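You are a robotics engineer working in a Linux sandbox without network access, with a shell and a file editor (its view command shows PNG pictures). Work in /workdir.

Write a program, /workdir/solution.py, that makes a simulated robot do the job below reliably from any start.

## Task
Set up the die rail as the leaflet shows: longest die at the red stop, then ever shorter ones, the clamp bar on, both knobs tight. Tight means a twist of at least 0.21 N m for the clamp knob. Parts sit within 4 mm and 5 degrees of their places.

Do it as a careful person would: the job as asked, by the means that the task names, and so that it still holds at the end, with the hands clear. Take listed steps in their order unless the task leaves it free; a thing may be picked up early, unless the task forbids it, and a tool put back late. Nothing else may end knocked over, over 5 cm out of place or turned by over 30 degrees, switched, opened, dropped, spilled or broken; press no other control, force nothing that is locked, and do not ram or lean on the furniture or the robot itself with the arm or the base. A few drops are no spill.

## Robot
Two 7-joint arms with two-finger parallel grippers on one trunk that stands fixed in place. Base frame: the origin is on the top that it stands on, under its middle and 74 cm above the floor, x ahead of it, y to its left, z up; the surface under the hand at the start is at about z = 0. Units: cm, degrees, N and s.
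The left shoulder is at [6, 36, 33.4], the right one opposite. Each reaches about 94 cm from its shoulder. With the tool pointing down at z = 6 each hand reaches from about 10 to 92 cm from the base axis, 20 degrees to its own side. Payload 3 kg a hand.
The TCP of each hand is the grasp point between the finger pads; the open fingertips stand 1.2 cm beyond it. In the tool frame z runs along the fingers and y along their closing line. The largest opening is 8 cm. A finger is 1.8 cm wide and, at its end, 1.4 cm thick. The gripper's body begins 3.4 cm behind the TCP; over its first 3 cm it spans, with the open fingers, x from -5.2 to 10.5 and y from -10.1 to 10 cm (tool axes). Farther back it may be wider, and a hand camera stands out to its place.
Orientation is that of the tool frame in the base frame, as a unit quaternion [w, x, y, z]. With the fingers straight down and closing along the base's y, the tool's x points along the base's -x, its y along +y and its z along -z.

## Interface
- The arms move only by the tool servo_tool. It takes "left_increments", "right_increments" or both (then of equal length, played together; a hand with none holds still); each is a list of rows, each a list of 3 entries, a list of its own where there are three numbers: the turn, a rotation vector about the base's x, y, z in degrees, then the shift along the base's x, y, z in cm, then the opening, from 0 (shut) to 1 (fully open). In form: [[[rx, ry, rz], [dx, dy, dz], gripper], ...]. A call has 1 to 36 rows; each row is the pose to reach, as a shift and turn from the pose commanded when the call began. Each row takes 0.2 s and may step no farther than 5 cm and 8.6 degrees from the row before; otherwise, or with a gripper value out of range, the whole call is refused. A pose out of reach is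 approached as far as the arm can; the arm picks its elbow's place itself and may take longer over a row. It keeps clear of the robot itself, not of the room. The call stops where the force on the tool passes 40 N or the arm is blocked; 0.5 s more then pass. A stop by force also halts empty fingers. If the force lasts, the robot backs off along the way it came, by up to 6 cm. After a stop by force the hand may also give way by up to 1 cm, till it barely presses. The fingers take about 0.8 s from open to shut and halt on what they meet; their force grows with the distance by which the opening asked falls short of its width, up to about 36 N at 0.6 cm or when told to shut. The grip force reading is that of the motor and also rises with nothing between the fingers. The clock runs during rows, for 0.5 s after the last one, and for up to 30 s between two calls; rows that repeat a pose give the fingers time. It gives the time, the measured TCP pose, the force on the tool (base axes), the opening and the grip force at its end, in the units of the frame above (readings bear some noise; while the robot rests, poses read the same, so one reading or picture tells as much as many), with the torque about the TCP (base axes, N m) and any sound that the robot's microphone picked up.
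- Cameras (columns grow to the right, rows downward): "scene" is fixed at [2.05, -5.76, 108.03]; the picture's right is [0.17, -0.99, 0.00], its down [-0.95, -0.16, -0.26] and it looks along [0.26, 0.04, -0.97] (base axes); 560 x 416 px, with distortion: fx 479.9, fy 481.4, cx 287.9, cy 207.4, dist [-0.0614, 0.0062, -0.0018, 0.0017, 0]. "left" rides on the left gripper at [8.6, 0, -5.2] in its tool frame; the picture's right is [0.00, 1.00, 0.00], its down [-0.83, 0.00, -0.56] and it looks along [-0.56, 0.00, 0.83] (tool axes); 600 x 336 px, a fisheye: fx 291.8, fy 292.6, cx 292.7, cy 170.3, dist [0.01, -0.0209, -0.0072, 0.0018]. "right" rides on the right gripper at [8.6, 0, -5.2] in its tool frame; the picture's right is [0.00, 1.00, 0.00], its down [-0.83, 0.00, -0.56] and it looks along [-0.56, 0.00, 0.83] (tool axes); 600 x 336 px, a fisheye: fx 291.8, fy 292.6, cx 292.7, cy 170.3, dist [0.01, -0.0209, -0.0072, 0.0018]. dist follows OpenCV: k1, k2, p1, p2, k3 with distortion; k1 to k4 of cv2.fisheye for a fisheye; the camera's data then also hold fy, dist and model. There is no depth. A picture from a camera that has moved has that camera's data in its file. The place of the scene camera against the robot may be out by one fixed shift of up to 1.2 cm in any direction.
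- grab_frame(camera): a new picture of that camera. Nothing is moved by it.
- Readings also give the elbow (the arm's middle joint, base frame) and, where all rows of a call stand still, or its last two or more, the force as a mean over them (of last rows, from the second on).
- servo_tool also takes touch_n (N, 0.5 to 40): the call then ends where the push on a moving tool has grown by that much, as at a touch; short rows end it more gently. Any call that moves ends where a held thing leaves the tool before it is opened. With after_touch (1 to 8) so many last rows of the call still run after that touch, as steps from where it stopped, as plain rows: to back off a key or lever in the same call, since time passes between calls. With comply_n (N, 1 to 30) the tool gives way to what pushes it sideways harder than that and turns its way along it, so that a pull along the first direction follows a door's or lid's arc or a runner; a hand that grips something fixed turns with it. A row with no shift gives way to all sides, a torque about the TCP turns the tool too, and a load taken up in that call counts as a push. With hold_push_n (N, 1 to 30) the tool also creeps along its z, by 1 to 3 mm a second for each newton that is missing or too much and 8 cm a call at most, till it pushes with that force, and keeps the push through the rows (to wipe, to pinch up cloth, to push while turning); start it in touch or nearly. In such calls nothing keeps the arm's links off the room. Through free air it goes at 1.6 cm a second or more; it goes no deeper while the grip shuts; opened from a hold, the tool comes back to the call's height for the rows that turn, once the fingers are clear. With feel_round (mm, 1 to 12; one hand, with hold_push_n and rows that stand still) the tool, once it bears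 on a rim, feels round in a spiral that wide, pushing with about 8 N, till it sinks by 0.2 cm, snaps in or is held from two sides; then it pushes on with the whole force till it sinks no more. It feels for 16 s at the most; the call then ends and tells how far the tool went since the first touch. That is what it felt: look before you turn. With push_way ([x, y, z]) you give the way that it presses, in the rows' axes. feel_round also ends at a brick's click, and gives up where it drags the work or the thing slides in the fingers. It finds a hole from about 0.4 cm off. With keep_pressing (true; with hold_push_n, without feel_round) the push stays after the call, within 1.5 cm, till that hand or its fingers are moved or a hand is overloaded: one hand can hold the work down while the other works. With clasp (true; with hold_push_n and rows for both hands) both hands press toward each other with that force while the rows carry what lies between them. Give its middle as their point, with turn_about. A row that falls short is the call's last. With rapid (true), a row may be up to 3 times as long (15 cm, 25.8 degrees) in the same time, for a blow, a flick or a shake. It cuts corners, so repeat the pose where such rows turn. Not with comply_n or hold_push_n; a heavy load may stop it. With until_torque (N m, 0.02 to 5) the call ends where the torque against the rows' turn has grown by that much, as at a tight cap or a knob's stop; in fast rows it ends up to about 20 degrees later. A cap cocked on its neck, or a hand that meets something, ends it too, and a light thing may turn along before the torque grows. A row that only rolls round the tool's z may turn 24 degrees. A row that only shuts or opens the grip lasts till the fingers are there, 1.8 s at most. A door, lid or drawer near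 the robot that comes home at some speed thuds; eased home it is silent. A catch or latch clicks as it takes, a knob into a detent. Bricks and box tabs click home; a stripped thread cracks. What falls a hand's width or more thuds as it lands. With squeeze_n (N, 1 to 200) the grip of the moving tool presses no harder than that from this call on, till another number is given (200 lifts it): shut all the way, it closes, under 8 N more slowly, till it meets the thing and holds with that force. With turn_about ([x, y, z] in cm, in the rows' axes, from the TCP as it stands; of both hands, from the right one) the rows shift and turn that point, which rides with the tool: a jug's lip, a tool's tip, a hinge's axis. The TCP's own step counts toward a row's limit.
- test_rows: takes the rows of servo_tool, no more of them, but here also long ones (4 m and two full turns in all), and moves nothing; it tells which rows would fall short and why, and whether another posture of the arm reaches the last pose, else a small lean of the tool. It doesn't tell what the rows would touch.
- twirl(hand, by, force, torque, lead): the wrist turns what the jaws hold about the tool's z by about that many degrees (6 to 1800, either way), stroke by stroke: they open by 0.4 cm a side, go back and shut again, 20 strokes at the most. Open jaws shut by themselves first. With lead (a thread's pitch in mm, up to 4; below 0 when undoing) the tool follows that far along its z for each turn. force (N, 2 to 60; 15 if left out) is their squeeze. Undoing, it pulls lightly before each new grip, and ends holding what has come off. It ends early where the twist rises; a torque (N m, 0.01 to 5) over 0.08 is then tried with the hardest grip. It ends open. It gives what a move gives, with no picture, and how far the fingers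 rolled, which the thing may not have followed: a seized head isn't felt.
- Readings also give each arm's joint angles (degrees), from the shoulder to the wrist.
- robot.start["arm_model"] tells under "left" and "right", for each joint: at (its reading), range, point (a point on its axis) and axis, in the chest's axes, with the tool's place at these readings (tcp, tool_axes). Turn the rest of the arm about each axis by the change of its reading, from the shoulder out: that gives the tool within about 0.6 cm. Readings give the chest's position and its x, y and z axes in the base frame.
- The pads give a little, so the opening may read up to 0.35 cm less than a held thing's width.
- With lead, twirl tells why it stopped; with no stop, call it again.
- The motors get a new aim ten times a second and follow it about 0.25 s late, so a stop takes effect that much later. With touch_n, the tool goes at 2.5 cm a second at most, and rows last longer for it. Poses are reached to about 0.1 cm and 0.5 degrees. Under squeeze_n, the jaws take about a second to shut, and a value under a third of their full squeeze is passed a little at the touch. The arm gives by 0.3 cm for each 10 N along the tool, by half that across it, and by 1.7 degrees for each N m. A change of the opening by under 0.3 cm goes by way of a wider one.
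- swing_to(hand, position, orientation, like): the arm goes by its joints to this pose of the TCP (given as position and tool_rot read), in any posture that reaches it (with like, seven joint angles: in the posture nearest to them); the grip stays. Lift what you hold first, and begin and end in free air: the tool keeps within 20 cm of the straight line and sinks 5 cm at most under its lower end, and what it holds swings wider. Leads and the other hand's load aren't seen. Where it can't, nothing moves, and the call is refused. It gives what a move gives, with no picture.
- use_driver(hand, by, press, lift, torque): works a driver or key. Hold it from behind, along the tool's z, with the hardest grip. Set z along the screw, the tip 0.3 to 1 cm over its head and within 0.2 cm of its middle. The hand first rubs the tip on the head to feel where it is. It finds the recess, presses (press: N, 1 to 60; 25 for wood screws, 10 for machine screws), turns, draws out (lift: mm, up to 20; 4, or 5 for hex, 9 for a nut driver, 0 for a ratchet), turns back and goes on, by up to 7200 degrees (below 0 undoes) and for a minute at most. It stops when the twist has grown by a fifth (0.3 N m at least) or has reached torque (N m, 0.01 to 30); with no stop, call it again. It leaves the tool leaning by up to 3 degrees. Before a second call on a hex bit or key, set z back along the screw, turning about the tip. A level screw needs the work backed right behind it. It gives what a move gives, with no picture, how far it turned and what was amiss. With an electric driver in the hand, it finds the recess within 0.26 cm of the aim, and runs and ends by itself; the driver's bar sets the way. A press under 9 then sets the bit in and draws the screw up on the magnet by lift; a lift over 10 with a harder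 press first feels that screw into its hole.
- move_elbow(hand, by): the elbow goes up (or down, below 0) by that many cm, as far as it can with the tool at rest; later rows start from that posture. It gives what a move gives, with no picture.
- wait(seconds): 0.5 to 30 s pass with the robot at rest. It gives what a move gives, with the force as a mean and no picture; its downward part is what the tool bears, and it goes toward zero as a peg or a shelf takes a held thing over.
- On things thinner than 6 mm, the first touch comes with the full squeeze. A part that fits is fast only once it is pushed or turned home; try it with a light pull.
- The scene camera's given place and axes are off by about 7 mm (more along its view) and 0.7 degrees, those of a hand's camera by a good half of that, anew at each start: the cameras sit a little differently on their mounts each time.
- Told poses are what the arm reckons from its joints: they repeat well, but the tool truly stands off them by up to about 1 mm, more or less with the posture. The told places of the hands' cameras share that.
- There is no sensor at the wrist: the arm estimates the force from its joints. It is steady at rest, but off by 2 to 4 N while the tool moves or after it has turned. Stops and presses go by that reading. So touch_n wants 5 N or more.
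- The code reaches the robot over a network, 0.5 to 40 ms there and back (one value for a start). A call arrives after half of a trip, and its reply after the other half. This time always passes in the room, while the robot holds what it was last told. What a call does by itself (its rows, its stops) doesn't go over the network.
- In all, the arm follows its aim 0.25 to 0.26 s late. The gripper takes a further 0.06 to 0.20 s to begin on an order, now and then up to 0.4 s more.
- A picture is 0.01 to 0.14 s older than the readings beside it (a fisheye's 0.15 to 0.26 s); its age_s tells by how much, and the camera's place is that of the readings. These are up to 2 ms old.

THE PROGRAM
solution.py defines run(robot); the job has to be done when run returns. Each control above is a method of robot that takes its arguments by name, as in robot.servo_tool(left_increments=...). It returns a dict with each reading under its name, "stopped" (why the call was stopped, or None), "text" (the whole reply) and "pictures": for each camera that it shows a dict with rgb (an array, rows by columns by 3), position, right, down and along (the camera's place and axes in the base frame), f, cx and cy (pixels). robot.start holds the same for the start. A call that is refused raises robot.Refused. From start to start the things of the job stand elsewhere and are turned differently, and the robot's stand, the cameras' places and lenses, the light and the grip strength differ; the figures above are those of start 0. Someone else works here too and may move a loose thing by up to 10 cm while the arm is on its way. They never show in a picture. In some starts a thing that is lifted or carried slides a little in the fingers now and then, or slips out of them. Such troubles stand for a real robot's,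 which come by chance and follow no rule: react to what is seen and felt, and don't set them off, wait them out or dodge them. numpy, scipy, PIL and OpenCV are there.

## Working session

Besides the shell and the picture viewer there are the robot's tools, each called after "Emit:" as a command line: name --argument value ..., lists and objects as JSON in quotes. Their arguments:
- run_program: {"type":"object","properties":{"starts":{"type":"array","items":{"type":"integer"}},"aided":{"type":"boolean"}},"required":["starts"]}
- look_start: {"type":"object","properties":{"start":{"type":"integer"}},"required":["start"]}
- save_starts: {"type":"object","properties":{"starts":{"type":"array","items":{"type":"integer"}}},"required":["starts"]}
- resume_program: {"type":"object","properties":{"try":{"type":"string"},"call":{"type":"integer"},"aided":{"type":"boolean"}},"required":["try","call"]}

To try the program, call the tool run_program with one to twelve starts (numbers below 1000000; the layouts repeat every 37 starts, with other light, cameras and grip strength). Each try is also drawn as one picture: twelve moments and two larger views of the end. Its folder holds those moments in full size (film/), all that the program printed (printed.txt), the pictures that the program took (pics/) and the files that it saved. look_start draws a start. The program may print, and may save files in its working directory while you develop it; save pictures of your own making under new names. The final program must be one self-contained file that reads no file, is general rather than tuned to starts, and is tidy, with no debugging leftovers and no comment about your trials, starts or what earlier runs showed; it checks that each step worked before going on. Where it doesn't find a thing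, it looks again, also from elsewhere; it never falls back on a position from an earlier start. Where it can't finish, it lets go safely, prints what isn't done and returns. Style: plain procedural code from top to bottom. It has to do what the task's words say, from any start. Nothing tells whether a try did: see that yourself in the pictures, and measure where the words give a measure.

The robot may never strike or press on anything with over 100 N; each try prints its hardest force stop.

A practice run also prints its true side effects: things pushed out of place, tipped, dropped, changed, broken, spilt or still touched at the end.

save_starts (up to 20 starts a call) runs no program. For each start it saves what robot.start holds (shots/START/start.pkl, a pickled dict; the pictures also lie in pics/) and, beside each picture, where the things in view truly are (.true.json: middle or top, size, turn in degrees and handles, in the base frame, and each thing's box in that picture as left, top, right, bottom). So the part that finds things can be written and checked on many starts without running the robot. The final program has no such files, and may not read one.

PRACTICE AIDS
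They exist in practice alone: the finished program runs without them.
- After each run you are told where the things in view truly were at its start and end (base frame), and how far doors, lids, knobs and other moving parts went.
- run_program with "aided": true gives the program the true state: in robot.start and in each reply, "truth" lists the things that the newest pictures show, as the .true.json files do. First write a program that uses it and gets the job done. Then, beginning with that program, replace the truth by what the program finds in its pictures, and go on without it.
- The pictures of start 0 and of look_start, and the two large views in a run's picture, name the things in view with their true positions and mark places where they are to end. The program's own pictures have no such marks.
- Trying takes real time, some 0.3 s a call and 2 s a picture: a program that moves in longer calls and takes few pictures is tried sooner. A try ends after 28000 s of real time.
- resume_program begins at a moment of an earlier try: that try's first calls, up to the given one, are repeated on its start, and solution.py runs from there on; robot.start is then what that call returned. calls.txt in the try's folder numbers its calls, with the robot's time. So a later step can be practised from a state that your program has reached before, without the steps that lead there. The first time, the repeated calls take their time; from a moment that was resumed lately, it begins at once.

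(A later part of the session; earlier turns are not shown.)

```bash
cd /workdir && cat src/p4x_fallen.py src/p5_look.py src/p6_choose.py
```

```text
# ---------------------------------------------------------------- finding a part that has fallen

def evidence(thing, view, known):
    """Per pixel: how much better a missing die or knob explains it than what is known."""
    image = die_evidence(view, known)
    clear = view["open"] & ~grown(silhouette(view, [other for other in known if other["kind"] in ("die", "knob")]), 1)
    bar = silhouette(view, [other for other in known if other["kind"] == "bar"])
    image = np.where(grown(bar, -2) & clear, 0.7 - 1.4 * view["yellow"], image)
    if thing["kind"] == "die":
        return image
    dark = np.maximum(np.clip((0.8 - view["light"]) / 0.25, 0, 1), view["red"])
    tops = pieces([((-3.1, -12, RAIL_TOP), (-0.8, 12, RAIL_TOP)), ((0.8, -12, RAIL_TOP), (2.1, 12, RAIL_TOP))])
    on_rail = outline(view, carry(state["rail"]["pose"], tops)) & clear & ~bar
    return np.where(on_rail, 2 * dark - 1, np.where(image > 0, image * (1.3 * dark - 0.3), image))


def posed(thing, values):
    """A thing from the place of its middle, the way it leans, how far, and its turn about its own axis."""
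    pose = shift(*values[:3]) @ turn("z", values[3]) @ turn("y", values[4]) @ turn("z", values[5])
    return {**thing, "pose": pose @ shift(*-centre({**thing, "pose": np.eye(4)}))}


def middle_of(views, images, spot):
    """The middle of what the images show above a spot."""
    cells = spot + lattice(np.arange(-4, 4.1, 0.5), np.arange(-4, 4.1, 0.5), np.arange(0.5, 10, 0.5))
    shown = sum(np.nan_to_num(sample(view, cv2.blur(image, (9, 9)), cells)) for view, image in zip(views, images))
    return cells[shown >= shown.max() - 0.2 * abs(shown.max())].mean(0)


def fallen_knob(knob, views, spot, known):
    """A knob that lies in any way about a spot, from its dark outline and its red cap, and how sure that is."""
    def cap_gain(knob):
        cap = carry(knob["pose"], np.array(ring(KNOB_CAP, KNOB_HEIGHT, 12))[:, 0])
        facing = [view for view in views if (camera_pose(view)[:3, 3] - cap[0]) @ knob["pose"][:3, 2] > 0]
        return gains(facing, [view["open"] * (2 * view["red"] - 1) for view in facing], cap[None, None])[0]

    images = [evidence(knob, view, known) for view in views]
    middle = middle_of(views, images, spot)
    rests = [(0, 0), (0, 180)] + list(itertools.product(range(0, 360, 15), (60, 90)))
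    fits = [climb(views, images, lambda values: posed(knob, (*values, *rest, 0)), [middle], (0.6, 0.6, 0.6))
            for rest in rests]
    found, _ = max(fits, key=lambda fit: fit[1] + 2 * cap_gain(fit[0]))
    note("knobs", centre(found).round(1), round(found["pose"][2, 2], 2), round(filled(views, images, found), 2))
    return found, filled(views, images, found) / 0.18


def fallen_die(die, views, spot, known):
    """A die that lies in any way about a spot, from its outline and its edges, and how sure that is."""
    images = [evidence(die, view, known) for view in views]
    middle = middle_of(views, images, spot)
    fits = []
    for _ in range(12):
        starts = [(*middle, *angles) for angles in state["random"].uniform(0, 360, (60, 3))]
        fits.append(climb(views, images, lambda values: posed(die, values), starts, [0.6] * 3 + [18] * 3, rounds=22))
    roughs = [fit for fit, _ in sorted(fits, key=lambda fit: -fit[1])[:8]]
    others = around(roughs[0], known)
    hosts = [host for host in others
             if host["kind"] in ("rail", "holder") and box_gaps(spot, obstacles([host], [])).min() < 3]
    steps = np.arange(-4.4, 4.41, 0.2)
    for floor in [0] + [boxes(host)[0, 1, 2] for host in hosts]:
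        trials = [resting_die(rest, (*spot[:2], yaw, die["length"]), floor)
                  for rest in RESTS["die"] for yaw in range(0, 180 if rest == "foot" else 360, 6)]
        roughs += best_offsets(views, trials, lattice(steps, steps, [0]), [])[:5]
    for host in hosts:
        slotted = slotted_die(host, (carry(inv(host["pose"]), spot)[1], die["length"]))
        roughs += best_offsets(views, [slotted], steps[:, None] * host["pose"][:3, 1], others)
    fits = [fit_edges(views, rough, tumbled, [0.3] * 3 + [5] * 3, (5, 4, 3, 2, 2), others)[0] for rough in roughs]
    solid = obstacles(others, [])
    fits = [(fit, agreement(views, fit, others) / 0.44) for fit in fits
            if lowest(fit) > -0.4 and cloud_gap(carry(fit["pose"], box_surface(boxes(fit), 1)), solid) > -0.4]
    note("dies", name(die), spot.round(1), sorted([round(merit * 0.44, 2) for _, merit in fits])[::-1][:8])
    return max(fits + [(die, 0)], key=lambda fit: fit[1])


# ---------------------------------------------------------------- looking

SURVEY = ((20, 0, 12), (42, 17, -10), (52, 30, 20), (22, 34, 10), (42, 51, -10), (50, 62, 20), (22, 64, 10))


def viewpoint(point, distance, yaw, lean):
    """The tool's pose when its camera looks at a point; at a lean of -34 the fingers point straight down."""
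    return shift(*point) @ turn("z", yaw) @ turn("y", lean) @ shift(z=distance) @ DOWN @ inv(CAMERA)


def views_from(hands, poses):
    """A picture from the handiest of some poses, in a list that is empty if none can be reached."""
    solid = obstacles(state["things"])
    options = [(*best_posture(hand, [pose], solid), hand) for pose in poses for hand in hands
               if hand_gap(pose, state["grip"][hand], solid) > 3.5]
    for posture, _, hand in sorted(options, key=lambda option: option[1])[:3]:
        if posture is not None:
            try:
                park(OTHER[hand])
                swing(hand, posture)
            except Setback:
                continue
            return [take_view(hand)]
    return []


def survey():
    """Pictures of the whole table; after a setback they are taken from other places."""
    views = []
    for hand, side in (("left", 1), ("right", -1)):
        for x, y, lean in SURVEY:
            dx, dy = state["random"].uniform(-5, 5, 2) * min(state["setbacks"], 1)
            views += views_from([hand], [shift(x + dx, y * side + dy, 42) @ turn("y", -lean) @ DOWN @ inv(CAMERA)])
    if len(views) < 8:
        raise Setback("the arms can't get to look over the table")
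    return views


def measure_rail(views):
    """Find the rail and calibrate both cameras on it; returns the added pictures."""
    rail = find_rail(views)
    if rail is None:
        raise Setback("the rail is not to be seen")
    rail, mounts, _ = calibrate(views, rail, np.zeros((2, 6)))
    state["things"] = [rail] + find_leaflet(views, [rail])
    close = []
    for hand, side in (("right", -1), ("left", 1)):
        point = carry(rail["pose"], (-1, 12 * side, RAIL_TOP))
        for yaw, lean, distance in ((90, -34, 19), (0, 0, 21), (-90, -34, 19)):
            close += views_from([hand], [viewpoint(point, distance + min(state["setbacks"], 5), yaw, lean)])
    if len(close) < 4:
        raise Setback("the arms can't get to look at the rail")
    mounts[:, 0] -= [off_centre([view for view in views + close if view["hand"] == hand]) for hand in HANDS]
    # A picture may lock on to the wrong one of two parallel edges, so the fit sets out from several places.
    starts = mounts + state["random"].normal(0, 1, (8, 2, 6)) * (0.1, 0.3, 0.3, 0, 0, 0)
    fits = [calibrate(close + views, rail, start) for start in [mounts, *starts]]
    rail, mounts, errors = min(fits, key=lambda fit: sum(fit[2][:len(close)]))
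    note("calibrate", np.round(errors[:len(close)], 2))
    if max(errors[:len(close)]) > 0.8 + 0.1 * state["setbacks"]:
        raise Setback("the pictures of the rail do not agree")
    state.update(rail=rail, mount=dict(zip(HANDS, mounts)))
    state["things"][0] = rail
    return close


def still_there(die, views):
    """Whether a loose die is where it was last known; its place is corrected."""
    near, others = nearest_views(views, centre(die), 5), around(die, state["things"])
    die.update(fit_edges(near, die, slid, (0.3, 0.3, 3), (3, 2, 2), others)[0])
    note("there", die, die, agreement(near, die, others), near[:1])
    return agreement(near, die, others) > 0.25


def resize(die, length):
    die.update(slid(die, (0, 0, 0, length - die["length"])), length=length)


def missing_parts():
    """The dies and knobs whose place is not known."""
    lengths = [thing.get("length") for thing in state["things"]]
    knobs = len(things_of("knob") + things_of("knob", True))
    return ([{"kind": "die", "length": length} for length in DIE_LENGTHS if length not in lengths]
            + [{"kind": "knob"} for _ in range(2 - knobs)])


def look_for_missing(views):
    """Look closely for missing parts: where the pictures hint at them, then along the rail and the holders."""
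    missing = missing_parts()
    spots = likely_spots(views, [evidence(missing[0], view, state["things"]) for view in views], 0.8, len(missing) + 2)
    spots += [carry(state["rail"]["pose"], (-1, along, 0)) for along in (0, 8, -8, 16, -16)]
    spots += [carry(holder["pose"], (0, along, 0)) for holder in things_of("holder") for along in (0, 8, -8)]
    note("spots", np.round(spots)[:, :2].tolist())
    while spots and missing_parts():
        close = []
        for yaw in range(0, 360, 90):
            close += views_from(HANDS, [viewpoint(spots[0] + (0, 0, 2), 25, yaw + off, lean)
                                        for off in (0, 25, -25) for lean in (-45, -30)])
        while close and missing_parts():
            options = [(fallen_die if thing["kind"] == "die" else fallen_knob)(thing, close, spots[0], state["things"])
                       for thing in missing_parts()]
            sure = [option for option in options if option[1] > 1]
            if not sure:
                break
            state["things"].append(max(sure, key=lambda option: (option[0]["kind"] == "die", option[1]))[0])
        spots.pop(0)


def take_stock():
    """Look over the table and find everything that is not yet fitted."""
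    views = survey()
    state["table"] = find_table(views)
    if not state["rail"]:
        views += measure_rail(views)
    known = [state["rail"]] + find_leaflet(views, [state["rail"]])
    known += [thing for thing in state["things"] if thing.get("fitted")]
    known += [die for die in things_of("die") if not die.get("lost") and still_there(die, views)]
    if not things_of("bar", True):
        known += find_bar(views, known)
    known += find_upright_knobs(views, known)[:2 - len(things_of("knob", True))]
    state["things"] = known + find_holders(views, known)

    lengths = [thing["length"] for thing in missing_parts() if thing["kind"] == "die"]
    for holder in things_of("holder") if missing_parts() else []:
        views += views_from(HANDS, [viewpoint(centre(holder), 33, heading(holder["pose"][:, 0]) + yaw, -50)
                                    for yaw in (0, 20, -20, 180, 160, 200)])
    if len(lengths) > 2:
        dies = find_dies(views, state["things"], len(lengths))
        misfits = np.abs(np.subtract.outer([die["length"] for die in dies], lengths)) ** 2
        for i, j in zip(*linear_sum_assignment(np.minimum(misfits, 0.3))):
            if misfits[i, j] < 0.25:
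                resize(dies[i], lengths[j])
                state["things"].append(dies[i])
    if missing_parts():
        look_for_missing(views)
    note("stock", [])
    if missing_parts():
        state["vain_searches"] += 1
        check_row()
        raise Setback(f"the {name(missing_parts()[0])} is not to be seen")
    if not things_of("bar") + things_of("bar", True):
        raise Setback("the bar is not to be seen")


def locate(thing, view):
    """Correct the place of a thing that rests from a close picture."""
    others = around(thing, state["things"])
    steps = np.arange(-1, 1.01, 0.1)
    offsets = lattice(steps, steps * (2.5 if thing["kind"] == "bar" else 1), [0])
    turns = (0, 4, -4, 8, -8, 12, -12) if thing["kind"] != "knob" else (0,)
    rough = best_offsets([view], [slid(thing, (0, 0, angle)) for angle in turns], offsets, others, 0.02)[0]
    fits = [fit_edges([view], start, slid, (1, 1, 10), (6, 4, 3, 2, 2), others)[0] for start in (thing, rough)]
    merit, found = max([(agreement([view], fit, others), fit) for fit in fits], key=lambda option: option[0])
    note("locate", thing, found, merit, [view])
    if merit < 0.38:
        thing["lost"] = True
        raise Setback(f"the {name(thing)} is not where it was")
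    thing["pose"] = found["pose"]


def check_length(die, view):
    """Measure a die in a close picture; if it was taken for another, the two change their roles."""
    others = around(die, state["things"])
    measured = fit_edges([view], die, slid, (1, 1, 10, 1), (8, 6, 4, 3, 2, 2), others)[0]["length"]
    meant, twin = die["length"], min(things_of("die"), key=lambda other: abs(other["length"] - measured))
    note("length", meant, round(measured, 2))
    if twin is not die and abs(twin["length"] - measured) < 0.17:
        resize(die, twin["length"])
        resize(twin, meant)
        raise Setback(f"the die taken for the {name(twin)} is the {name(die)}")


def check_hold(hand, view, may_pivot=True):
    """Correct how the held thing sits in the fingers; returns whether it could be made out."""
    def moved(thing, values):
        return {**thing, "pose": view["tool"] @ nudge(values) @ inv(view["tool"]) @ thing["pose"]}

    def fit(start, searches):
        spread = (0.06, 0.05, 0.06, 0.3, 1 if may_pivot else 0.1, 0.1)
        found, _ = fit_edges([view], start, moved, spread, searches)
        return found, agreement([view], found, [])

    thing = state["held"][hand]
    meant = {**thing, "pose": view["tool"] @ thing["in_hand"]}
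    axes = view["tool"][:3, :3].T
    centred = best_offsets([view], [meant], lattice([0], np.arange(-0.3, 0.31, 0.03), [0]) @ axes, [], 0.1)[0]
    found, merit = fit(centred, (10, 6, 4, 3, 2, 2))
    offsets = lattice(np.arange(-1, 1.01, 0.08), [0], np.arange(-0.8, 2.3, 0.08)) @ axes
    for start in (centred, meant) if may_pivot else ():
        trials = [moved(start, (0, 0, 0, 0, tilt, 0)) for tilt in sorted(range(-30, 31, 3), key=abs)]
        other, more = fit(best_offsets([view], trials, offsets, [], 0.02)[0], (4, 3, 2, 2))
        if more > max(merit + 0.04, 0.3):
            found, merit = other, more
    note("hold", meant, found, merit, [view])
    if merit > 0.16:
        thing["in_hand"] = inv(view["tool"]) @ found["pose"]
    return merit > 0.16


def rail_seen(view, before=None):
    """The pose of the rail as this picture shows it, which includes the arm's own error here."""
    rail, held = state["rail"], state["held"][view["hand"]]
    before = rail["pose"] if before is None else before
    others = all_but(rail, held) + ([{**held, "pose": view["tool"] @ held["in_hand"]}] if held else [])
    fits = [fit_edges([view], {**rail, "pose": before @ shift(x)}, slid, (0.1, 0.1, 0.02), (4, 3, 2, 2), others, 26)
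            for x in (0, 0.25, -0.25)]
    found, share = max(fits, key=lambda fit: round(fit[1], 1))
    note("rail", rail, found, share, [view])
    return found["pose"] if share > 0.5 else before


def sits(thing, view, tolerance=0.4):
    """Whether a picture shows a thing at its place on the rail."""
    def moved(thing, values):
        return {**thing, "pose": shift(*values) @ thing["pose"]}

    meant = {**thing, "pose": rail_seen(view) @ inv(state["rail"]["pose"]) @ thing["pose"]}
    found, _ = fit_edges([view], meant, moved, (0.05, 0.1, 0.1), (6, 4, 3, 2, 2), all_but(thing))
    merit = agreement([view], found, all_but(thing))
    note("seated", meant, found, merit, [view])
    return merit > 0.25 and norm(centre(found) - centre(meant)) < tolerance


# ---------------------------------------------------------------- choosing grips and places

FREE_HEIGHT, LEAST_GAP, STEEPEST = 11.0, 0.55, 76
PAD_MIDDLE, PAD_HALF = 0.3, 0.9


def pad_pose(point, yaw, lean):
    """The tool with the middle of its pads at a point, leaning about its closing line."""
    return shift(*point) @ turn("z", yaw) @ turn("y", lean) @ DOWN @ shift(z=-PAD_MIDDLE)


def pad_depth(lean):
    """How far the leaning fingertips reach below the middle of their pads."""
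    return PAD_HALF * (np.cos(np.radians(lean)) + np.sin(np.radians(abs(lean))))


def grips(thing):
    """Ways to hold a thing, the best first: the tool's pose in its frame, the width there and a cost."""
    ways = []
    if thing["kind"] == "die":
        half = thing["length"] / 2
        far = 0.55 if half < 1.6 else half - 1
        for height, lean, yaw in itertools.product((3.9, 4.5), range(-110, 111, 10), (0, 180)):
            cost = (lean / 30) ** 2 + (height - 3.9)
            for along in (0, far, -far):
                ways.append((pad_pose((along, 0, height), yaw, lean), DIE_BODY, cost + abs(along)))
            for across in (0, 0.5, -0.5):
                ways.append((pad_pose((0, across, height), yaw + 90, lean), 2 * half, cost + abs(across) + half / 2))
        for lean, yaw in itertools.product(range(-165, 181, 15), (0, 180)):  # these only serve to shift it
            ways.append((pad_pose((0, 0, 2.3), yaw + 90, lean), 2 * half, 18))
            for along in (0, far, -far):
                ways.append((pad_pose((along, 0, 1.6), yaw, lean), DIE_SHOULDERS, 19 + abs(along)))
                ways.append((turn("x", 90) @ pad_pose((along, 2.6, 0), yaw, lean), DIE_HEIGHT, 19 + abs(along)))
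    elif thing["kind"] == "bar":
        for along, lean, yaw in itertools.product(np.arange(-9, 9.1, 1.5), range(-30, 31, 10), (90, -90)):
            cost = (lean / 15) ** 2 + (along / 1.5) ** 2
            ways.append((pad_pose((0, along, 0.2 + pad_depth(lean)), yaw, lean), BAR_WIDTH, cost))
    else:
        for lean, yaw in itertools.product(range(-165, 181, 15), range(0, 360, 30)):
            height = 1.75 if abs(lean) < 100 else 1.0
            ways.append((pad_pose((0, 0, height), yaw, lean), KNOB_WIDTH, min(abs(lean) / 5, 6 + abs(lean) / 60)))
    own = obstacles([{**thing, "pose": np.eye(4)}], [])
    ways = [{"pose": pose, "width": width, "cost": cost} for pose, width, cost in ways
            if cloud_gap(carry(pose, HAND_BODY), own) > 0.4]
    return sorted(ways, key=lambda grip: grip["cost"])


def lean_of(pose):
    return np.degrees(np.arccos(np.clip(-pose[2, 2], -1, 1)))


def drawn_up(pose, height):
    """A tool pose lifted square to its closing line, so that open fingers pass what lies between them."""
    return shift(*height * ((0, 0, 1) - pose[2, 1] * pose[:3, 1])) @ pose


def stance(hand, thing, grip, margins, solid, turn_on=0):
    """How a hand comes down on a thing where it rests, with room to roll on by so much; None if it can't."""
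    pose = thing["pose"] @ grip["pose"]
    if lean_of(pose) > STEEPEST or abs(pose[2, 1]) > 0.65:
        return None
    openings = [min(grip["width"] + margin, 8) for margin in margins]
    gaps = np.minimum([hand_gap(pose, opening, solid) for opening in openings], hand_gap(pose, grip["width"], solid))
    if max(gaps) < LEAST_GAP:
        return None
    choice = int(np.argmax(np.minimum(gaps, 1.2)))
    above = shift(z=max(FREE_HEIGHT - lowest(thing), 4)) @ pose
    if min(hand_gap(drawn_up(pose, 4), openings[choice], solid) + 2, hand_gap(above, openings[choice], solid)) < 2.5:
        return None
    posture, cost = best_posture(hand, [above] + [pose @ turn("z", by) for by in range(0, turn_on + 1, 40)], solid)
    if cost > 12 + 4 * state["setbacks"]:
        return None
    cost += 4 * max(0, 1.2 - gaps[choice]) + choice + 12 * abs(pose[2, 1])
    cost += state["random"].uniform(0, state["setbacks"])
    return {"hand": hand, "grip": grip, "place": thing["pose"], "opening": openings[choice],
            "posture": posture, "cost": cost}


def pick_ups(thing, ways, solid, enough=40):
    """Some ways to pick a thing up, the best first."""
    found = []
    for grip in ways:
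        found += [pick for hand in HANDS if (pick := stance(hand, thing, grip, (2.6, 1.3), solid))]
        if len(found) >= enough:
            break
    return sorted(found, key=lambda pick: pick["cost"] + pick["grip"]["cost"])


def plan_to_goal(thing, goal, things):
    """The best way to take a thing straight to its goal: a pick and a put, or None."""
    solid = obstacles(things)
    ways = [grip for grip in grips(thing) if grip["width"] == goal["width"] and lean_of(grip["pose"]) <= goal["lean"]]
    best = (np.inf, None)
    for pick in pick_ups(thing, ways, solid):
        cost = pick["cost"] + pick["grip"]["cost"]
        if cost > best[0]:
            break
        for place in goal["places"]:
            put = stance(pick["hand"], {**thing, "pose": place}, pick["grip"], (1.0,), solid, goal["roll"])
            if put and cost + put["cost"] < best[0]:
                best = (cost + put["cost"], (pick, put))
    return best[1]


def free_spots(thing, things):
    """Spots with room round them, well in from the table's edges: in turns near the thing and handy for both arms."""
    spots, inside = GRID[::6, ::6].reshape(-1, 3), state["table"][::6, ::6].ravel()
    room = box_gaps(spots + (0, 0, 0.5), obstacles(things)).min(1)
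    spots, room, inside = (values[(room > 5) & (inside > 8)] for values in (spots, room, inside))
    stretch = np.array([((norm(spots[:, :2] - SHOULDER[hand][:2], axis=1) - 46) / 8) ** 2 for hand in HANDS])
    costs = np.array([stretch.min(0) + norm(spots - centre(thing), axis=1) / 15, stretch.max(0) / 4])
    costs += np.clip(11 - room, 0, None) / 2 + np.clip(22 - inside, 0, None) / 4
    costs += state["random"].uniform(0, 0.5 * state["setbacks"], len(spots))
    found = []
    while len(found) < 12 and np.isfinite(costs).any():
        found.append(spots[costs[len(found) % 2].argmin()])
        costs[:, norm(spots - found[-1], axis=1) < 6] = np.inf
    return found


def plan_to_table(thing, things, useful, rest, picks=None):
    """A pick and a put that take a thing to a free spot, where it rests turned so and useful(thing) holds."""
    solid = obstacles(things)
    if picks is None:
        rested = resting(thing, rest, 0, 0)["pose"]
        ways = [grip for grip in grips(thing) if lean_of(rested @ grip["pose"]) < STEEPEST
                and hand_gap(rested @ grip["pose"], grip["width"], obstacles([], [])) > LEAST_GAP]
        picks = pick_ups(thing, ways, solid, 16)[:6]
    for spot in free_spots(thing, things) if picks else []:
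        plans = []
        for yaw in range(0, 360, 30):
            there = resting(thing, turn("z", yaw) @ rest, *spot[:2])
            outer = carry(there["pose"], box_surface(boxes(thing), 1.5))
            if cloud_gap(outer, solid) > 2 and on_table(outer, 3).all():
                plans += [(pick, put) for pick in picks
                          if (put := stance(pick["hand"], there, pick["grip"], (1.6,), solid))]
        plans.sort(key=lambda plan: plan[0]["cost"] + plan[0]["grip"]["cost"] + plan[1]["cost"])
        for pick, put in plans[:3]:
            if useful({**thing, "pose": put["place"]}):
                return pick, put
    return None


def rests_of(thing):
    """The ways in which a thing can rest on the table, the nearest to how it lies first."""
    step = 30 if thing["kind"] == "knob" else 180
    rests = [rest @ turn("z", yaw) for rest in RESTS[thing["kind"]].values()
             for yaw in range(0, 360 if abs(rest[2, 2]) < 0.99 else 1, step)]
    return sorted(rests, key=lambda rest: -rest[2, :3] @ thing["pose"][2, :3])


def plan_towards(thing, goal, things, moves=3):
    """The first of some moves that take a thing to its goal: a pick, a put and whether that is the goal."""
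    plan = plan_to_goal(thing, goal, things) if upright(thing) else None
    if plan:
        return (*plan, True)
    if thing["kind"] == "knob" and not upright(thing):  # it rolls on by itself, so each move just rights it further
        plans = (plan_to_table(thing, things, lambda _: True, rest)
                 for rest in sorted(rests_of(thing), key=lambda rest: -round(rest[2, 2], 2))
                 if rest[2, 2] > thing["pose"][2, 2] - 0.1)
        return next(((*plan, False) for plan in plans if plan), None)
    steps = [(np.eye(4), 1)]
    if not upright(thing):
        steps += [(rest, 2) for rest in rests_of(thing) if rest[2, 2] < 0.9]
    for rest, more in steps:
        if more < moves:
            plan = plan_to_table(thing, things, lambda there: plan_towards(there, goal, things, more), rest)
            if plan:
                return (*plan, False)
    return None


def plan_away(other, point):
    """A move that takes a loose thing well away from a point, or None."""
    plan = plan_to_table(other, all_but(other), lambda there: norm(centre(there) - point) > 18, rests_of(other)[0])
    return plan and (other, *plan, False)


def plan_next_move(thing, goal):
    """What to carry next so that a thing gets to its goal: that thing, or a loose one that is in the way."""
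    loose = [other for kind in RESTS for other in things_of(kind) if other is not thing]
    at_goal = carry(goal["places"][0], box_surface(boxes(thing), 1))
    for other in loose:
        if cloud_gap(at_goal, obstacles([other], [])) < 1 and (move := plan_away(other, at_goal[0])):
            return move
    move = plan_towards(thing, goal, all_but(thing))
    if move:
        return (thing, *move)
    near = sorted(loose, key=lambda other: box_gaps(centre(thing), obstacles([other], [])).min())[:3]
    for blocking in itertools.chain(*[itertools.combinations(near, count) for count in (1, 2, 3)]):
        if plan_towards(thing, goal, all_but(thing, *blocking)):
            for other in blocking:
                if move := plan_away(other, centre(thing)):
                    return move
    return None


def trouble_with(thing, goal, things, moves):
    """The cost of the first of so many moves that take a thing to its goal."""
    move = plan_towards(thing, goal, things, moves)
    return move[0]["cost"] + move[0]["grip"]["cost"] if move else np.inf


def plan_slide(thing, goal, moves, limit):
    """How fingertips can slide a thing to where its trouble is below a limit: a pick and an offset, or None."""
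    solid = obstacles(all_but(thing))
    outer = carry(thing["pose"], box_surface(boxes(thing), 1))
    touches = [pad_pose((*centre(thing)[:2], outer[:, 2].max() + pad_depth(lean)), yaw, lean)
               for lean in (0, 30, -30) for yaw in range(0, 360, 45)]
    best = (limit, None)
    for offset in lattice((-8, -5, -3, 0, 3, 5, 8), (0, -5, 5), [0]):
        gaps = [cloud_gap(outer + share * offset, solid) for share in np.linspace(0, 1, 8)]
        if not offset.any() or min(gaps) < min(gaps[0] - 0.2, 1.5) or not on_table(outer + offset, 3).all():
            continue
        options = []
        for touch in touches:
            poses = [shift(z=FREE_HEIGHT - lowest(thing)) @ touch, touch, shift(*offset) @ touch]
            if min(hand_gap(pose, 0, solid) for pose in poses) > LEAST_GAP:
                for hand in HANDS:
                    posture, cost = best_posture(hand, poses, solid)
                    options.append({"hand": hand, "posture": posture, "opening": 0, "cost": cost + lean_of(touch) / 10,
                                    "grip": {"pose": inv(thing["pose"]) @ touch}})
        pick = min(options, key=lambda pick: pick["cost"], default={"cost": np.inf})
        cost = pick["cost"] + norm(offset) / 4
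        if cost < min(best[0], 20):
            cost += trouble_with({**thing, "pose": shift(*offset) @ thing["pose"]}, goal, all_but(thing), moves)
            best = min(best, (cost, (pick, offset)), key=lambda option: option[0])
    return best[1]
```

```bash
cd /workdir && cat src/p7_carry.py src/p8_job.py; cat dev/dbg.py
```

```text
# ---------------------------------------------------------------- picking up and putting down

def rise(hands, height):
    glide({hand: shift(z=height) @ pose_of(hand) for hand in hands})


def rise_clear(hands):
    """Lift hands straight up until they, and what they hold, may swing freely."""
    targets = {}
    for hand in hands:
        pose, held = pose_of(hand), state["held"][hand]
        low = carry(pose, np.concatenate([HAND_BODY, finger_points(opening_of(hand))]))[:, 2].min()
        if held:
            low = min(low, lowest({**held, "pose": pose @ held["in_hand"]}))
        if low < FREE_HEIGHT - 0.5:
            targets[hand] = shift(z=FREE_HEIGHT - low) @ pose
    if targets:
        glide(targets)


def grips_width(hand, width):
    return -0.4 < opening_of(hand) - width < 0.25


def still_held(hand):
    thing = state["held"][hand]
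    if not grips_width(hand, thing["width"]):
        raise Setback(f"the {name(thing)} has slipped")


def close_on(thing, hands, width):
    openings = {hand: state["grip"][hand] for hand in hands}
    set_grip(dict.fromkeys(hands, 0))
    if not all(grips_width(hand, width) for hand in hands):
        set_grip(openings)
        raise Setback(f"the fingers missed the {name(thing)}")
    state["held"].update(dict.fromkeys(hands, thing))
    thing.update(width=width, pick=None)


def let_go(hands, opening):
    set_grip(dict.fromkeys(hands, opening))
    state["held"].update(dict.fromkeys(hands))


def in_fingers(hand, target, grip):
    """The pose of a thing in a hand that was aimed at a target; the fingers centre it between them."""
    x, _, z = (inv(pose_of(hand)) @ target)[:3, 3]
    return shift(x, 0, z) @ inv(grip)


def reach_for(thing, pick):
    """Bring open fingers round a thing, after a close look at it; returns the pose that was aimed at."""
    hand = pick["hand"]
    park(OTHER[hand])
    set_grip({hand: pick["opening"]})
    swing(hand, pick["posture"])
    view = take_view(hand)
    if thing["kind"] != "knob" or upright(thing):
        locate(thing, view)
    if thing["kind"] == "die":
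        check_length(thing, view)
    target = thing["pose"] @ pick["grip"]["pose"]
    if hand_gap(target, pick["opening"], obstacles(all_but(thing))) < LEAST_GAP - 0.3:
        raise Setback(f"there is no room round the {name(thing)}")
    glide({hand: drawn_up(target, min(6.5, pose_of(hand)[2, 3] - target[2, 3]))})
    feel({hand: target}, 0.5, 9)
    if norm((pose_of(hand) - target)[:3, 3]) > 0.35:
        shun(hand, pick["posture"])
        raise Setback(f"the hand met something above the {name(thing)}")
    return target


def pick_up(thing, pick):
    hand, grip = pick["hand"], pick["grip"]
    target = reach_for(thing, pick)
    close_on(thing, [hand], grip["width"])
    thing.update(in_hand=in_fingers(hand, target, grip["pose"]), pick=pick)
    glide({hand: shift(z=1.5) @ pose_of(hand)}, 0.5)
    still_held(hand)
    rise_clear([hand])
    still_held(hand)


def look_at_held(hand, place):
    """See how the held thing sits in the fingers and that it can still go to its place; returns the picture."""
    thing = state["held"][hand]
    view = take_view(hand)
    still_held(hand)
    if not check_hold(hand, view):
        raise Setback(f"the {name(thing)} has turned in the fingers")
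    if hand_gap(place @ inv(thing["in_hand"]), thing["width"] + 0.6, obstacles(all_but(thing))) < 0.15:
        raise Setback(f"the {name(thing)} has slid too far in the fingers")
    return view


def lower(hand, place, step, beyond, force=7):
    """Lower the held thing to a place until it touches; returns how far above that place it is then."""
    held = state["held"][hand]
    feel({hand: shift(z=-beyond) @ place @ inv(held["in_hand"])}, step, force)
    still_held(hand)
    return (pose_of(hand) @ held["in_hand"])[2, 3] - place[2, 3]


def leave(hand, opening):
    let_go([hand], opening)
    glide({hand: shift(z=3) @ pose_of(hand)}, 0.8)
    rise_clear([hand])


def put_down(thing, put, leeway=0.6):
    """Set the held thing down; it may touch down so much too high."""
    hand, place = put["hand"], put["place"]
    swing(hand, put["posture"])
    view = take_view(hand)
    still_held(hand)
    nominal = thing["in_hand"]
    check_hold(hand, view)
    if hand_gap(place @ inv(thing["in_hand"]), put["opening"], obstacles(all_but(thing))) < 0.1:
        thing["in_hand"] = nominal
    glide({hand: shift(z=min(6, FREE_HEIGHT - lowest({**thing, "pose": place}))) @ place @ inv(thing["in_hand"])})
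    lower(hand, shift(z=1) @ place, 0.5, 0, 10)
    if lower(hand, place, 0.15, 0.5) > leeway:
        raise Setback(f"the {name(thing)} met something on its way down")
    thing["pose"] = place
    thing.pop("slot", None)
    leave(hand, put["opening"])


def slide_clear(thing, goal, moves, limit=np.inf):
    """Press on a thing with shut fingers and slide it to where it is easier to take; returns whether it did."""
    plan = plan_slide(thing, goal, moves, limit)
    if plan:
        pick, offset = plan
        hand = pick["hand"]
        note("slide", name(thing), hand, offset.round(1), round(pick["cost"], 1))
        target = reach_for(thing, pick)
        rows = rows_to(hand, target, 1) * 4 + rows_to(hand, shift(*offset) @ target, int(norm(offset) * 3.3))
        order("servo_tool", **{hand + "_increments": rows}, hold_push_n=7, push_way=[0, 0, -1])
        thing["pose"] = shift(*(pose_of(hand) - target)[:2, 3]) @ thing["pose"]
        rise_clear([hand])
    return bool(plan)


def fetch(thing, goal):
    """Pick a thing up so that it can go to its goal, moving it or others first if need be; returns the put."""
    for _ in range(8):
        move = plan_next_move(thing, goal)
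        if not move:
            thing["lost"] = slide_clear(thing, goal, 3)
            raise Setback(f"the fingers had no room to take the {name(thing)}")
        moved, pick, put, last = move
        note("plan", moved, pick, put, last)
        pick_up(moved, pick)
        if last:
            return put
        put_down(moved, put)
        if moved["kind"] == "knob" and moved["pose"][2, 2] < 0.99:
            raise Setback("the knob may have rolled")
    raise Setback(f"the {name(thing)} can't be brought to the rail")


def make_safe():
    """Put down what is still held, at a free spot if that can be done, and lift the hands clear."""
    order("wait", seconds=1)
    holding = [hand for hand in HANDS if state["held"][hand] and opening_of(hand) > 0.4]
    state["held"].update({hand: None for hand in HANDS if hand not in holding})
    if holding:
        thing = state["held"][holding[0]]
        pick, thing["pick"], thing["width"] = thing["pick"], None, opening_of(holding[0])
        plan = pick and plan_to_table(thing, all_but(thing), lambda _: True, rests_of(thing)[0], [pick])
        if plan:
            rise_clear(holding)
            put_down(thing, plan[1], 2.5)
        else:
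            feel({hand: shift(z=1.2 - pose_of(hand)[2, 3]) @ pose_of(hand) for hand in holding}, 0.5, 8)
            let_go(holding, min(thing["width"] + 1, 8))
    rise_clear(HANDS)


# ---------------------------------------------------------------- the job

MOST_SETBACKS, ABOVE_ALL = 16, 36
TROUBLES = (Setback, ValueError, IndexError, cv2.error)  # a fit can fail on pictures that show too little
FIRST_TURN, THREAD_LEAD, RUN_DOWN_TORQUE, FINAL_TORQUE = 240, 1.25, 0.3, 0.45


def die_goal(length):
    """A die's place in the slot, behind all longer ones."""
    along = STOP_Y - sum(other for other in DIE_LENGTHS if other > length) - length / 2
    return {"width": DIE_BODY, "lean": 31, "roll": 0,
            "places": [state["rail"]["pose"] @ shift(0, along, SEAT_Z) @ turn("z", yaw) for yaw in (90, -90)]}


def fit_die(die):
    """Lower a die into the slot a little short of its place, and push it home."""
    put = fetch(die, die_goal(die["length"]))
    hand, seat = put["hand"], inv(state["rail"]["pose"]) @ put["place"]
    last = die["length"] == DIE_LENGTHS[-1]

    def tool(back, up):
        return rail @ shift(0, -back, up) @ seat @ inv(die["in_hand"])

    swing(hand, put["posture"])
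    for _ in range(3):
        rail = rail_seen(look_at_held(hand, put["place"]))
        glide({hand: tool(0.6, 6)})
        if not feel({hand: tool(0.6, 3)}, 0.5, 9):
            rail, back = rail_seen(look_at_held(hand, put["place"]), rail), 0.4
            if last:  # its gap is so narrow that it has to find its neighbour by touch first
                feel({hand: tool(-0.25, 3)}, 0.06, 6)
                back = (inv(rail) @ (tool(0, 3) - pose_of(hand)))[1, 3] + 0.15
            glide({hand: tool(back, 3 if last else 1.8)}, 0.5, touch_n=12)
            above = lower(hand, rail @ shift(0, -back) @ seat, 0.2, 0.4)
            if above < 0.4:
                break
        still_held(hand)
        rise_clear([hand])
    else:
        raise Setback(f"the {name(die)} does not go into the slot")
    glide({hand: tool(back, above + 0.08)})
    feel({hand: tool(-0.4, above + 0.08)}, 0.08, 6)
    still_held(hand)
    die.update(pose=put["place"], slot=True)
    leave(hand, put["opening"])
    if not sits(die, take_view(hand)):
        raise Setback(f"the {name(die)} is not at its place")
    die["fitted"] = True


def check_row():
    """Make sure that all dies still stand in their places."""
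    row = sorted(things_of("die", True), key=lambda die: -die["length"])
    views = []
    for along in (5, -7):
        point = carry(state["rail"]["pose"], (0, along, 5))
        views += views_from(HANDS, [viewpoint(point, 21, yaw, -34) for yaw in (0, 20, -20)])
    for index, die in enumerate(row):
        if not any(sits(die, view) for view in nearest_views(views, centre(die), 2)):
            for later in row[index:]:
                later["fitted"] = False
            raise Setback(f"the {name(die)} has left its place")


def bar_goal():
    """The bar's resting place on top of the dies, where both hands can get at its ends."""
    return {"width": BAR_WIDTH, "lean": 31, "roll": 0,
            "places": [state["rail"]["pose"] @ shift(z=SEAT_Z + DIE_HEIGHT) @ turn("z", yaw) for yaw in (0, 180)]}


def end_hold(hand, bar, other_joints):
    """How a hand best holds its end of the bar, both where that lies and on the studs: pose and posture."""
    side = 1 if hand == "left" else -1
    solid, seat = obstacles(all_but(bar)), state["rail"]["pose"] @ shift(STUD_X, 0, RIB_TOP)
    best = (np.inf, None, None)
    for yaw, lean in itertools.product((-90 * side, 90 * side), range(-45, 46, 15)):
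        hold = pad_pose((0, 16.3 * side, pad_depth(lean) - 0.006 * abs(lean)), yaw, lean)
        poses = [shift(z=13 - lowest(bar)) @ bar["pose"] @ hold, bar["pose"] @ hold, seat @ hold]
        posture, cost = best_posture(hand, poses, solid, other_joints)
        cost += abs(lean) / 6 + 3 * (yaw * side > 0) + 100 * max(0, 0.6 - hand_gap(poses[1], 4.4, solid))
        if cost < best[0] and hand_gap(poses[2], 4, solid) > LEAST_GAP:
            best = (cost, hold, posture)
    if best[1] is None:
        raise Setback(f"the {hand} hand can't reach its end of the bar")
    return best[1:]


def take_bar_ends(bar):
    """Grip both ends of the bar; returns its pose in each hand."""
    if bar["pose"][1, 1] < 0:
        bar["pose"] = bar["pose"] @ turn("z", 180)
    set_grip(dict.fromkeys(HANDS, 6 if lowest(bar) > STUD_TOP else 4.4))
    park("right")
    holds = {}
    for hand in HANDS:
        holds[hand], posture = end_hold(hand, bar, joints_of(OTHER[hand]))
        swing(hand, posture)
    targets = {}
    for hand in HANDS:
        locate(bar, take_view(hand))
        targets[hand] = bar["pose"] @ holds[hand]
    glide({hand: shift(z=2.5) @ targets[hand] for hand in HANDS})
    feel(targets, 0.4, 10)
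    if any(pose_of(hand)[2, 3] > targets[hand][2, 3] + 0.3 for hand in HANDS):
        raise Setback("a hand met something at the end of the bar")
    close_on(bar, HANDS, BAR_WIDTH)
    return {hand: in_fingers(hand, targets[hand], holds[hand]) for hand in HANDS}


def fit_bar(bar):
    """Lay the bar on the dies, then take it over the studs by its ends, where the fingers have room."""
    rail = state["rail"]["pose"]
    x, y, z = carry(inv(rail), centre(bar))
    if not (-4 < x < 1 and abs(y) < 1.5 and z > RAIL_TOP):
        if (trouble := trouble_with(bar, bar_goal(), all_but(bar), 1)) > 8:  # no room to grip it near its middle
            slide_clear(bar, bar_goal(), 1, trouble - 6)
        put_down(bar, fetch(bar, bar_goal()))
    in_hand = take_bar_ends(bar)
    misses = {hand: np.zeros(3) for hand in HANDS}

    def tools(across, height):
        place = rail @ shift(STUD_X + across, 0, height)
        return {hand: shift(*misses[hand]) @ place @ inv(in_hand[hand]) for hand in HANDS}

    def check_hands():
        for hand in HANDS:
            still_held(hand)

    rise(HANDS, 7.6 - min(lowest(bar), 7))
    check_hands()
    glide(tools(-0.4, 7.6), 0.7)
    for _ in range(3):
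        check_hands()
        feel(tools(-0.4, 6.3), 0.5, 10)
        glide(tools(0, 6.3), 0.2)
        for hand, side in zip(HANDS, (1, -1)):
            view = take_view(hand)
            check_hands()
            bar["in_hand"] = in_hand[hand]
            check_hold(hand, view, False)
            hole = carry(view["tool"] @ bar["in_hand"], (0, side * STUD_Y, 0))
            stud = carry(rail_seen(view), (STUD_X, side * STUD_Y, 6.3))
            misses[hand] += stud - hole + view["tool"][:3, 3] - tools(0, 6.3)[hand][:3, 3]
            note("miss", hand, (stud - hole).round(2), misses[hand].round(2))
        misses["left"][1] = misses["right"][1] = (misses["left"][1] + misses["right"][1]) / 2
        glide(tools(0, 6.0), 0.2)
        feel(tools(0, RIB_TOP - 0.3), 0.15, 10)
        check_hands()
        if all(pose_of(hand)[2, 3] < target[2, 3] + 0.4 for hand, target in tools(0, RIB_TOP).items()):
            break
        glide(tools(0, 6.3), 0.4)
    else:
        raise Setback("the bar does not go over the studs")
    let_go(HANDS, 4)
    bar["pose"] = rail @ shift(STUD_X, 0, RIB_TOP)
    rise_clear(HANDS)
    if not all(sits(bar, take_view(hand)) for hand in HANDS):
        raise Setback("the bar is not at its place")
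    bar["fitted"] = True


def knob_goal(side):
    seat = state["rail"]["pose"] @ shift(STUD_X, side * STUD_Y, STUD_TOP)
    return {"width": KNOB_WIDTH, "lean": 1, "roll": FIRST_TURN,
            "places": [seat @ turn("z", yaw) for yaw in range(0, 360, 30)]}


def roll(hand, angle):
    """Turn the held knob clockwise about its axis while pressing it down lightly."""
    axis = (pose_of(hand) @ state["held"][hand]["in_hand"] - pose_of(hand))[:3, 3]
    rows = [[[0, 0, -float(step)], [0, 0, 0], 0] for step in np.linspace(0, angle, abs(angle) // 8 + 1)[1:]]
    order("servo_tool", **{hand + "_increments": rows}, turn_about=axis.tolist(), hold_push_n=6)


def start_knob(knob, side):
    """Turn a knob onto its stud without letting go, and try with a light pull that the thread holds."""
    put = fetch(knob, knob_goal(side))
    hand, seat = put["hand"], inv(state["rail"]["pose"]) @ put["place"]
    for _ in range(3):
        swing(hand, put["posture"])
        rail = rail_seen(look_at_held(hand, put["place"]))
        feel({hand: rail @ shift(z=1.5) @ seat @ inv(knob["in_hand"])}, 0.7, 10)
        rail = rail_seen(look_at_held(hand, put["place"]), rail)
        glide({hand: rail @ shift(z=0.5) @ seat @ inv(knob["in_hand"])}, 0.4)
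        above = lower(hand, rail @ seat, 0.1, 0.6, 6)
        note("above", round(above, 2))
        if abs(above) < 0.4:
            roll(hand, FIRST_TURN)
            low = pose_of(hand)
            glide({hand: shift(z=0.9) @ low}, 0.1, touch_n=16)
            still_held(hand)
            note("pull", round(pose_of(hand)[2, 3] - low[2, 3], 2))
            if pose_of(hand)[2, 3] < low[2, 3] + 0.2:
                break
        rise_clear([hand])
    else:
        raise Setback("the knob does not take on its stud")
    knob.update(pose=shift(z=-0.15) @ put["place"], fitted=True, side=side, tight=False)
    leave(hand, KNOB_WIDTH + 1.1)


def tighten(knob):
    """Run a knob down with a light grip, finish it with a firm one, and try that it is tight."""
    ways = [grip for grip in grips(knob) if lean_of(grip["pose"]) < 1]
    solid = obstacles(all_but(knob))
    picks = [pick for grip in ways for hand in HANDS if (pick := stance(hand, knob, grip, (1.2,), solid, 120))]
    if not picks:
        raise Setback("no hand can reach the knob")
    pick = min(picks, key=lambda pick: pick["cost"] + norm(joints_of(pick["hand"]) - pick["posture"]) / 100)
    hand = pick["hand"]
    reach_for(knob, pick)
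    for _ in range(4):
        stopped = order("twirl", hand=hand, by=1000, force=15, torque=RUN_DOWN_TORQUE, lead=THREAD_LEAD)
        if stopped:
            break
    knob["pose"] = shift(z=RIB_TOP + BAR_THICKNESS - STUD_TOP) @ knob_goal(knob["side"])["places"][0]
    for torque in (FINAL_TORQUE, RUN_DOWN_TORQUE):  # a weak grip may slide before the higher one is reached
        stopped = order("twirl", hand=hand, by=120, force=40, torque=torque, lead=THREAD_LEAD) or ""
    leave(hand, KNOB_WIDTH + 1.1)
    if "nothing" in stopped:
        knob["fitted"] = False
        raise Setback("the knob has come off")
    if not sits(knob, take_view(hand), 0.5) or "rose to the torque" not in stopped:
        raise Setback("the knob is not tight yet")
    knob["tight"] = True


def work():
    """Do the steps of the leaflet that are still open, in their order."""
    while things_of("die"):
        fit_die(max(things_of("die"), key=lambda die: die["length"]))
    for bar in things_of("bar"):
        if lowest(bar) < RAIL_TOP:
            check_row()
        fit_bar(bar)
    for side in (1, -1):
        if side not in [knob["side"] for knob in things_of("knob", True)]:
            start_knob(max(things_of("knob"), key=lambda knob: side * centre(knob)[1]), side)
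    for knob in things_of("knob", True)[::-1]:
        if not knob["tight"]:
            tighten(knob)


def open_steps():
    fitted = [die["length"] for die in things_of("die", True)]
    steps = [f"the {length * 10:.0f} mm die" for length in DIE_LENGTHS if length not in fitted]
    steps += [] if things_of("bar", True) else ["the clamp bar"]
    return steps + ["a tight knob"] * (2 - sum(knob["tight"] for knob in things_of("knob", True)))


def run(robot):
    state.update(robot=robot, now=robot.start, rail=None, things=[], held=dict.fromkeys(HANDS),
                 grip=dict.fromkeys(HANDS, 8), mount={hand: np.zeros(6) for hand in HANDS},
                 shunned={hand: [] for hand in HANDS}, setbacks=0, vain_searches=0,
                 random=np.random.default_rng(0))
    glide({hand: shift(z=max(0, ABOVE_ALL - pose_of(hand)[2, 3])) @ pose_of(hand) for hand in HANDS})

    while open_steps() and state["setbacks"] < MOST_SETBACKS and state["vain_searches"] < 2:
        try:
            make_safe()
            take_stock()
            work()
        except TROUBLES as trouble:
            print(f"Trying again: {trouble}.")
            state["setbacks"] += 1

    for _ in range(3):
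        try:
            make_safe()
            for hand in HANDS:
                park(hand)
            break
        except TROUBLES as trouble:
            print(f"While clearing the hands: {trouble}.")
    print("Not done: " + ", ".join(open_steps()) + "." if open_steps() else "The die rail is set up.")


# ---- development aids
import pickle, time, json, builtins
LOG = open('log.txt', 'w')
def log(*a): builtins.print(*a, file=LOG, flush=True)
_order = order
def order(control, **a):
    t = time.time()
    try:
        r = _order(control, **a)
    except Setback as e:
        log('   !!', e, {k: np.round(v, 1).tolist() for k, v in a.items() if k in ('position', 'like')}); raise
    if state.get('verbose', True) and control not in ('grab_frame', 'test_rows'):
        hs = [h for h in HANDS if h + '_increments' in a or a.get('hand') == h]
        n = state['now']
        log('   .', control, round(n['time_s'], 1), {k: v for k, v in a.items() if 'incre' not in k and k not in ('position', 'orientation', 'like', 'hand', 'turn_about')} or '',
              *[f"{h[0]} {n[h+'_position']} F{n[h+'_force']} M{n[h+'_moment']} w{n[h+'_gripper_width']} J{np.round(n[h+'_joint angles']).astype(int).tolist()}" for h in hs], (r or '')[:60].replace('the force on the tool changed','TOUCH') if control != 'twirl' else r,
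              *[l[:150] for l in n['text'].split('\n') if not l.startswith(('stopped', 'strokes', 'left', 'right', 'chest', 'time_s', 'truth', 'pictures'))])
    return r
def snap(hand, tag=''):
    order('grab_frame', camera=hand)
    state['n'] = state.get('n', 0) + 1
    p = dict(state['now']['pictures'][hand]); p['rgb'] = cv2.imencode('.png', p['rgb'])[1]
    pickle.dump(dict(pic=p, hand=hand, now={k: v for k, v in state['now'].items() if k != 'pictures'}), open(f"s{state['n']:03d}{tag}.pkl", 'wb'))
_take_view = take_view
def take_view(hand):
    before = pose_of(hand); _order('wait', seconds=0.5); d = inv(before) @ pose_of(hand)
    snap(hand)
    v = read_picture(hand, state['now']['pictures'][hand]); v['n'] = state['n']
    return v
def bare():
    return {k: v for k, v in state.items() if k not in ('robot', 'now')}
def note(tag, *a):
    if tag in ('locate', 'hold', 'rail', 'seated', 'there'):
        thing, found, share, views = a
        d = found['pose'] @ inv(thing['pose']); c = centre(found)
        dc = c - centre(thing); rv = rotation_vector(d)
        if tag == 'hold': dc = dc @ views[0]['tool'][:3, :3]; rv = rv @ views[0]['tool'][:3, :3]
        T = [t for t in state['now'].get('truth') or [] if t['name'].endswith(thing['kind'])]
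        tt = min(T, key=lambda t: norm(c - t['centre'])) if T else None
        log(tag, f"s{views[0]['n'] if views else 0}", name(thing), 'moved', dc.round(2), rv.round(1), 'merit', np.round(share, 2), 'at', c.round(2), round(heading(found['pose'][:, 0]), 1),
            *(['| err', (c - tt['centre']).round(2), tt['yaw'], tt['tilt']] if tt else []))
        if views and tag not in ('rail', 'there'): pickle.dump(dict(tag=tag, thing=thing, found=found, state=bare(), views=[v['n'] for v in views]), open(f"f{views[0]['n']:03d}{tag}.pkl", 'wb'))
    elif tag == 'plan':
        th, pick, put, last = a; g = pick['grip']
        log('PLAN', name(th), pick['hand'], 'w', g['width'], 'open', pick['opening'], 'at', g['pose'][:3, 3].round(1), 'lean', round(lean_of(pick['place'] @ g['pose'])), round(lean_of(put['place'] @ g['pose'])), 'costs', round(pick['cost'], 1), round(put['cost'], 1), 'goal' if last else put['place'][:2, 3].round())
    elif tag == 'stock':
        pickle.dump(dict(state=bare()), open(f"f{state['n']:03d}stock.pkl", 'wb'))
        log('STOCK', {h: m.round(2).tolist() for h, m in state['mount'].items()})
        for t in state['things'] + a[0]: log('  ', name(t), round(t['pose'][2, 2], 2), t.get('slot', ''), centre(t).round(2), round(heading(t['pose'][:, 0]), 1), t.get('fitted', ''))
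    else: log(tag.upper(), *a)
def print(*a):
    log('>>>', state['now']['time_s'], *a); builtins.print(round(state['now']['time_s']), *a)
    pickle.dump(dict(state=bare()), open(f"f{state.get('n', 0):03d}setback{state['setbacks']}.pkl", 'wb'))
    log('    truth', *[f"{t['name'].replace(' millimetre die', '').replace('clamp ', '')}{t['centre']}y{t['yaw']:.0f}t{t['tilt']}" for t in state['now'].get('truth') or []])
_run = run
def run(robot):
    import traceback
    t = time.time()
    try: _run(robot)
    except Exception: log(traceback.format_exc()); builtins.print(traceback.format_exc()[-600:])
    log('real', round(time.time() - t), 'cpu', round(time.process_time()), 'robot', state['now']['time_s'])
```

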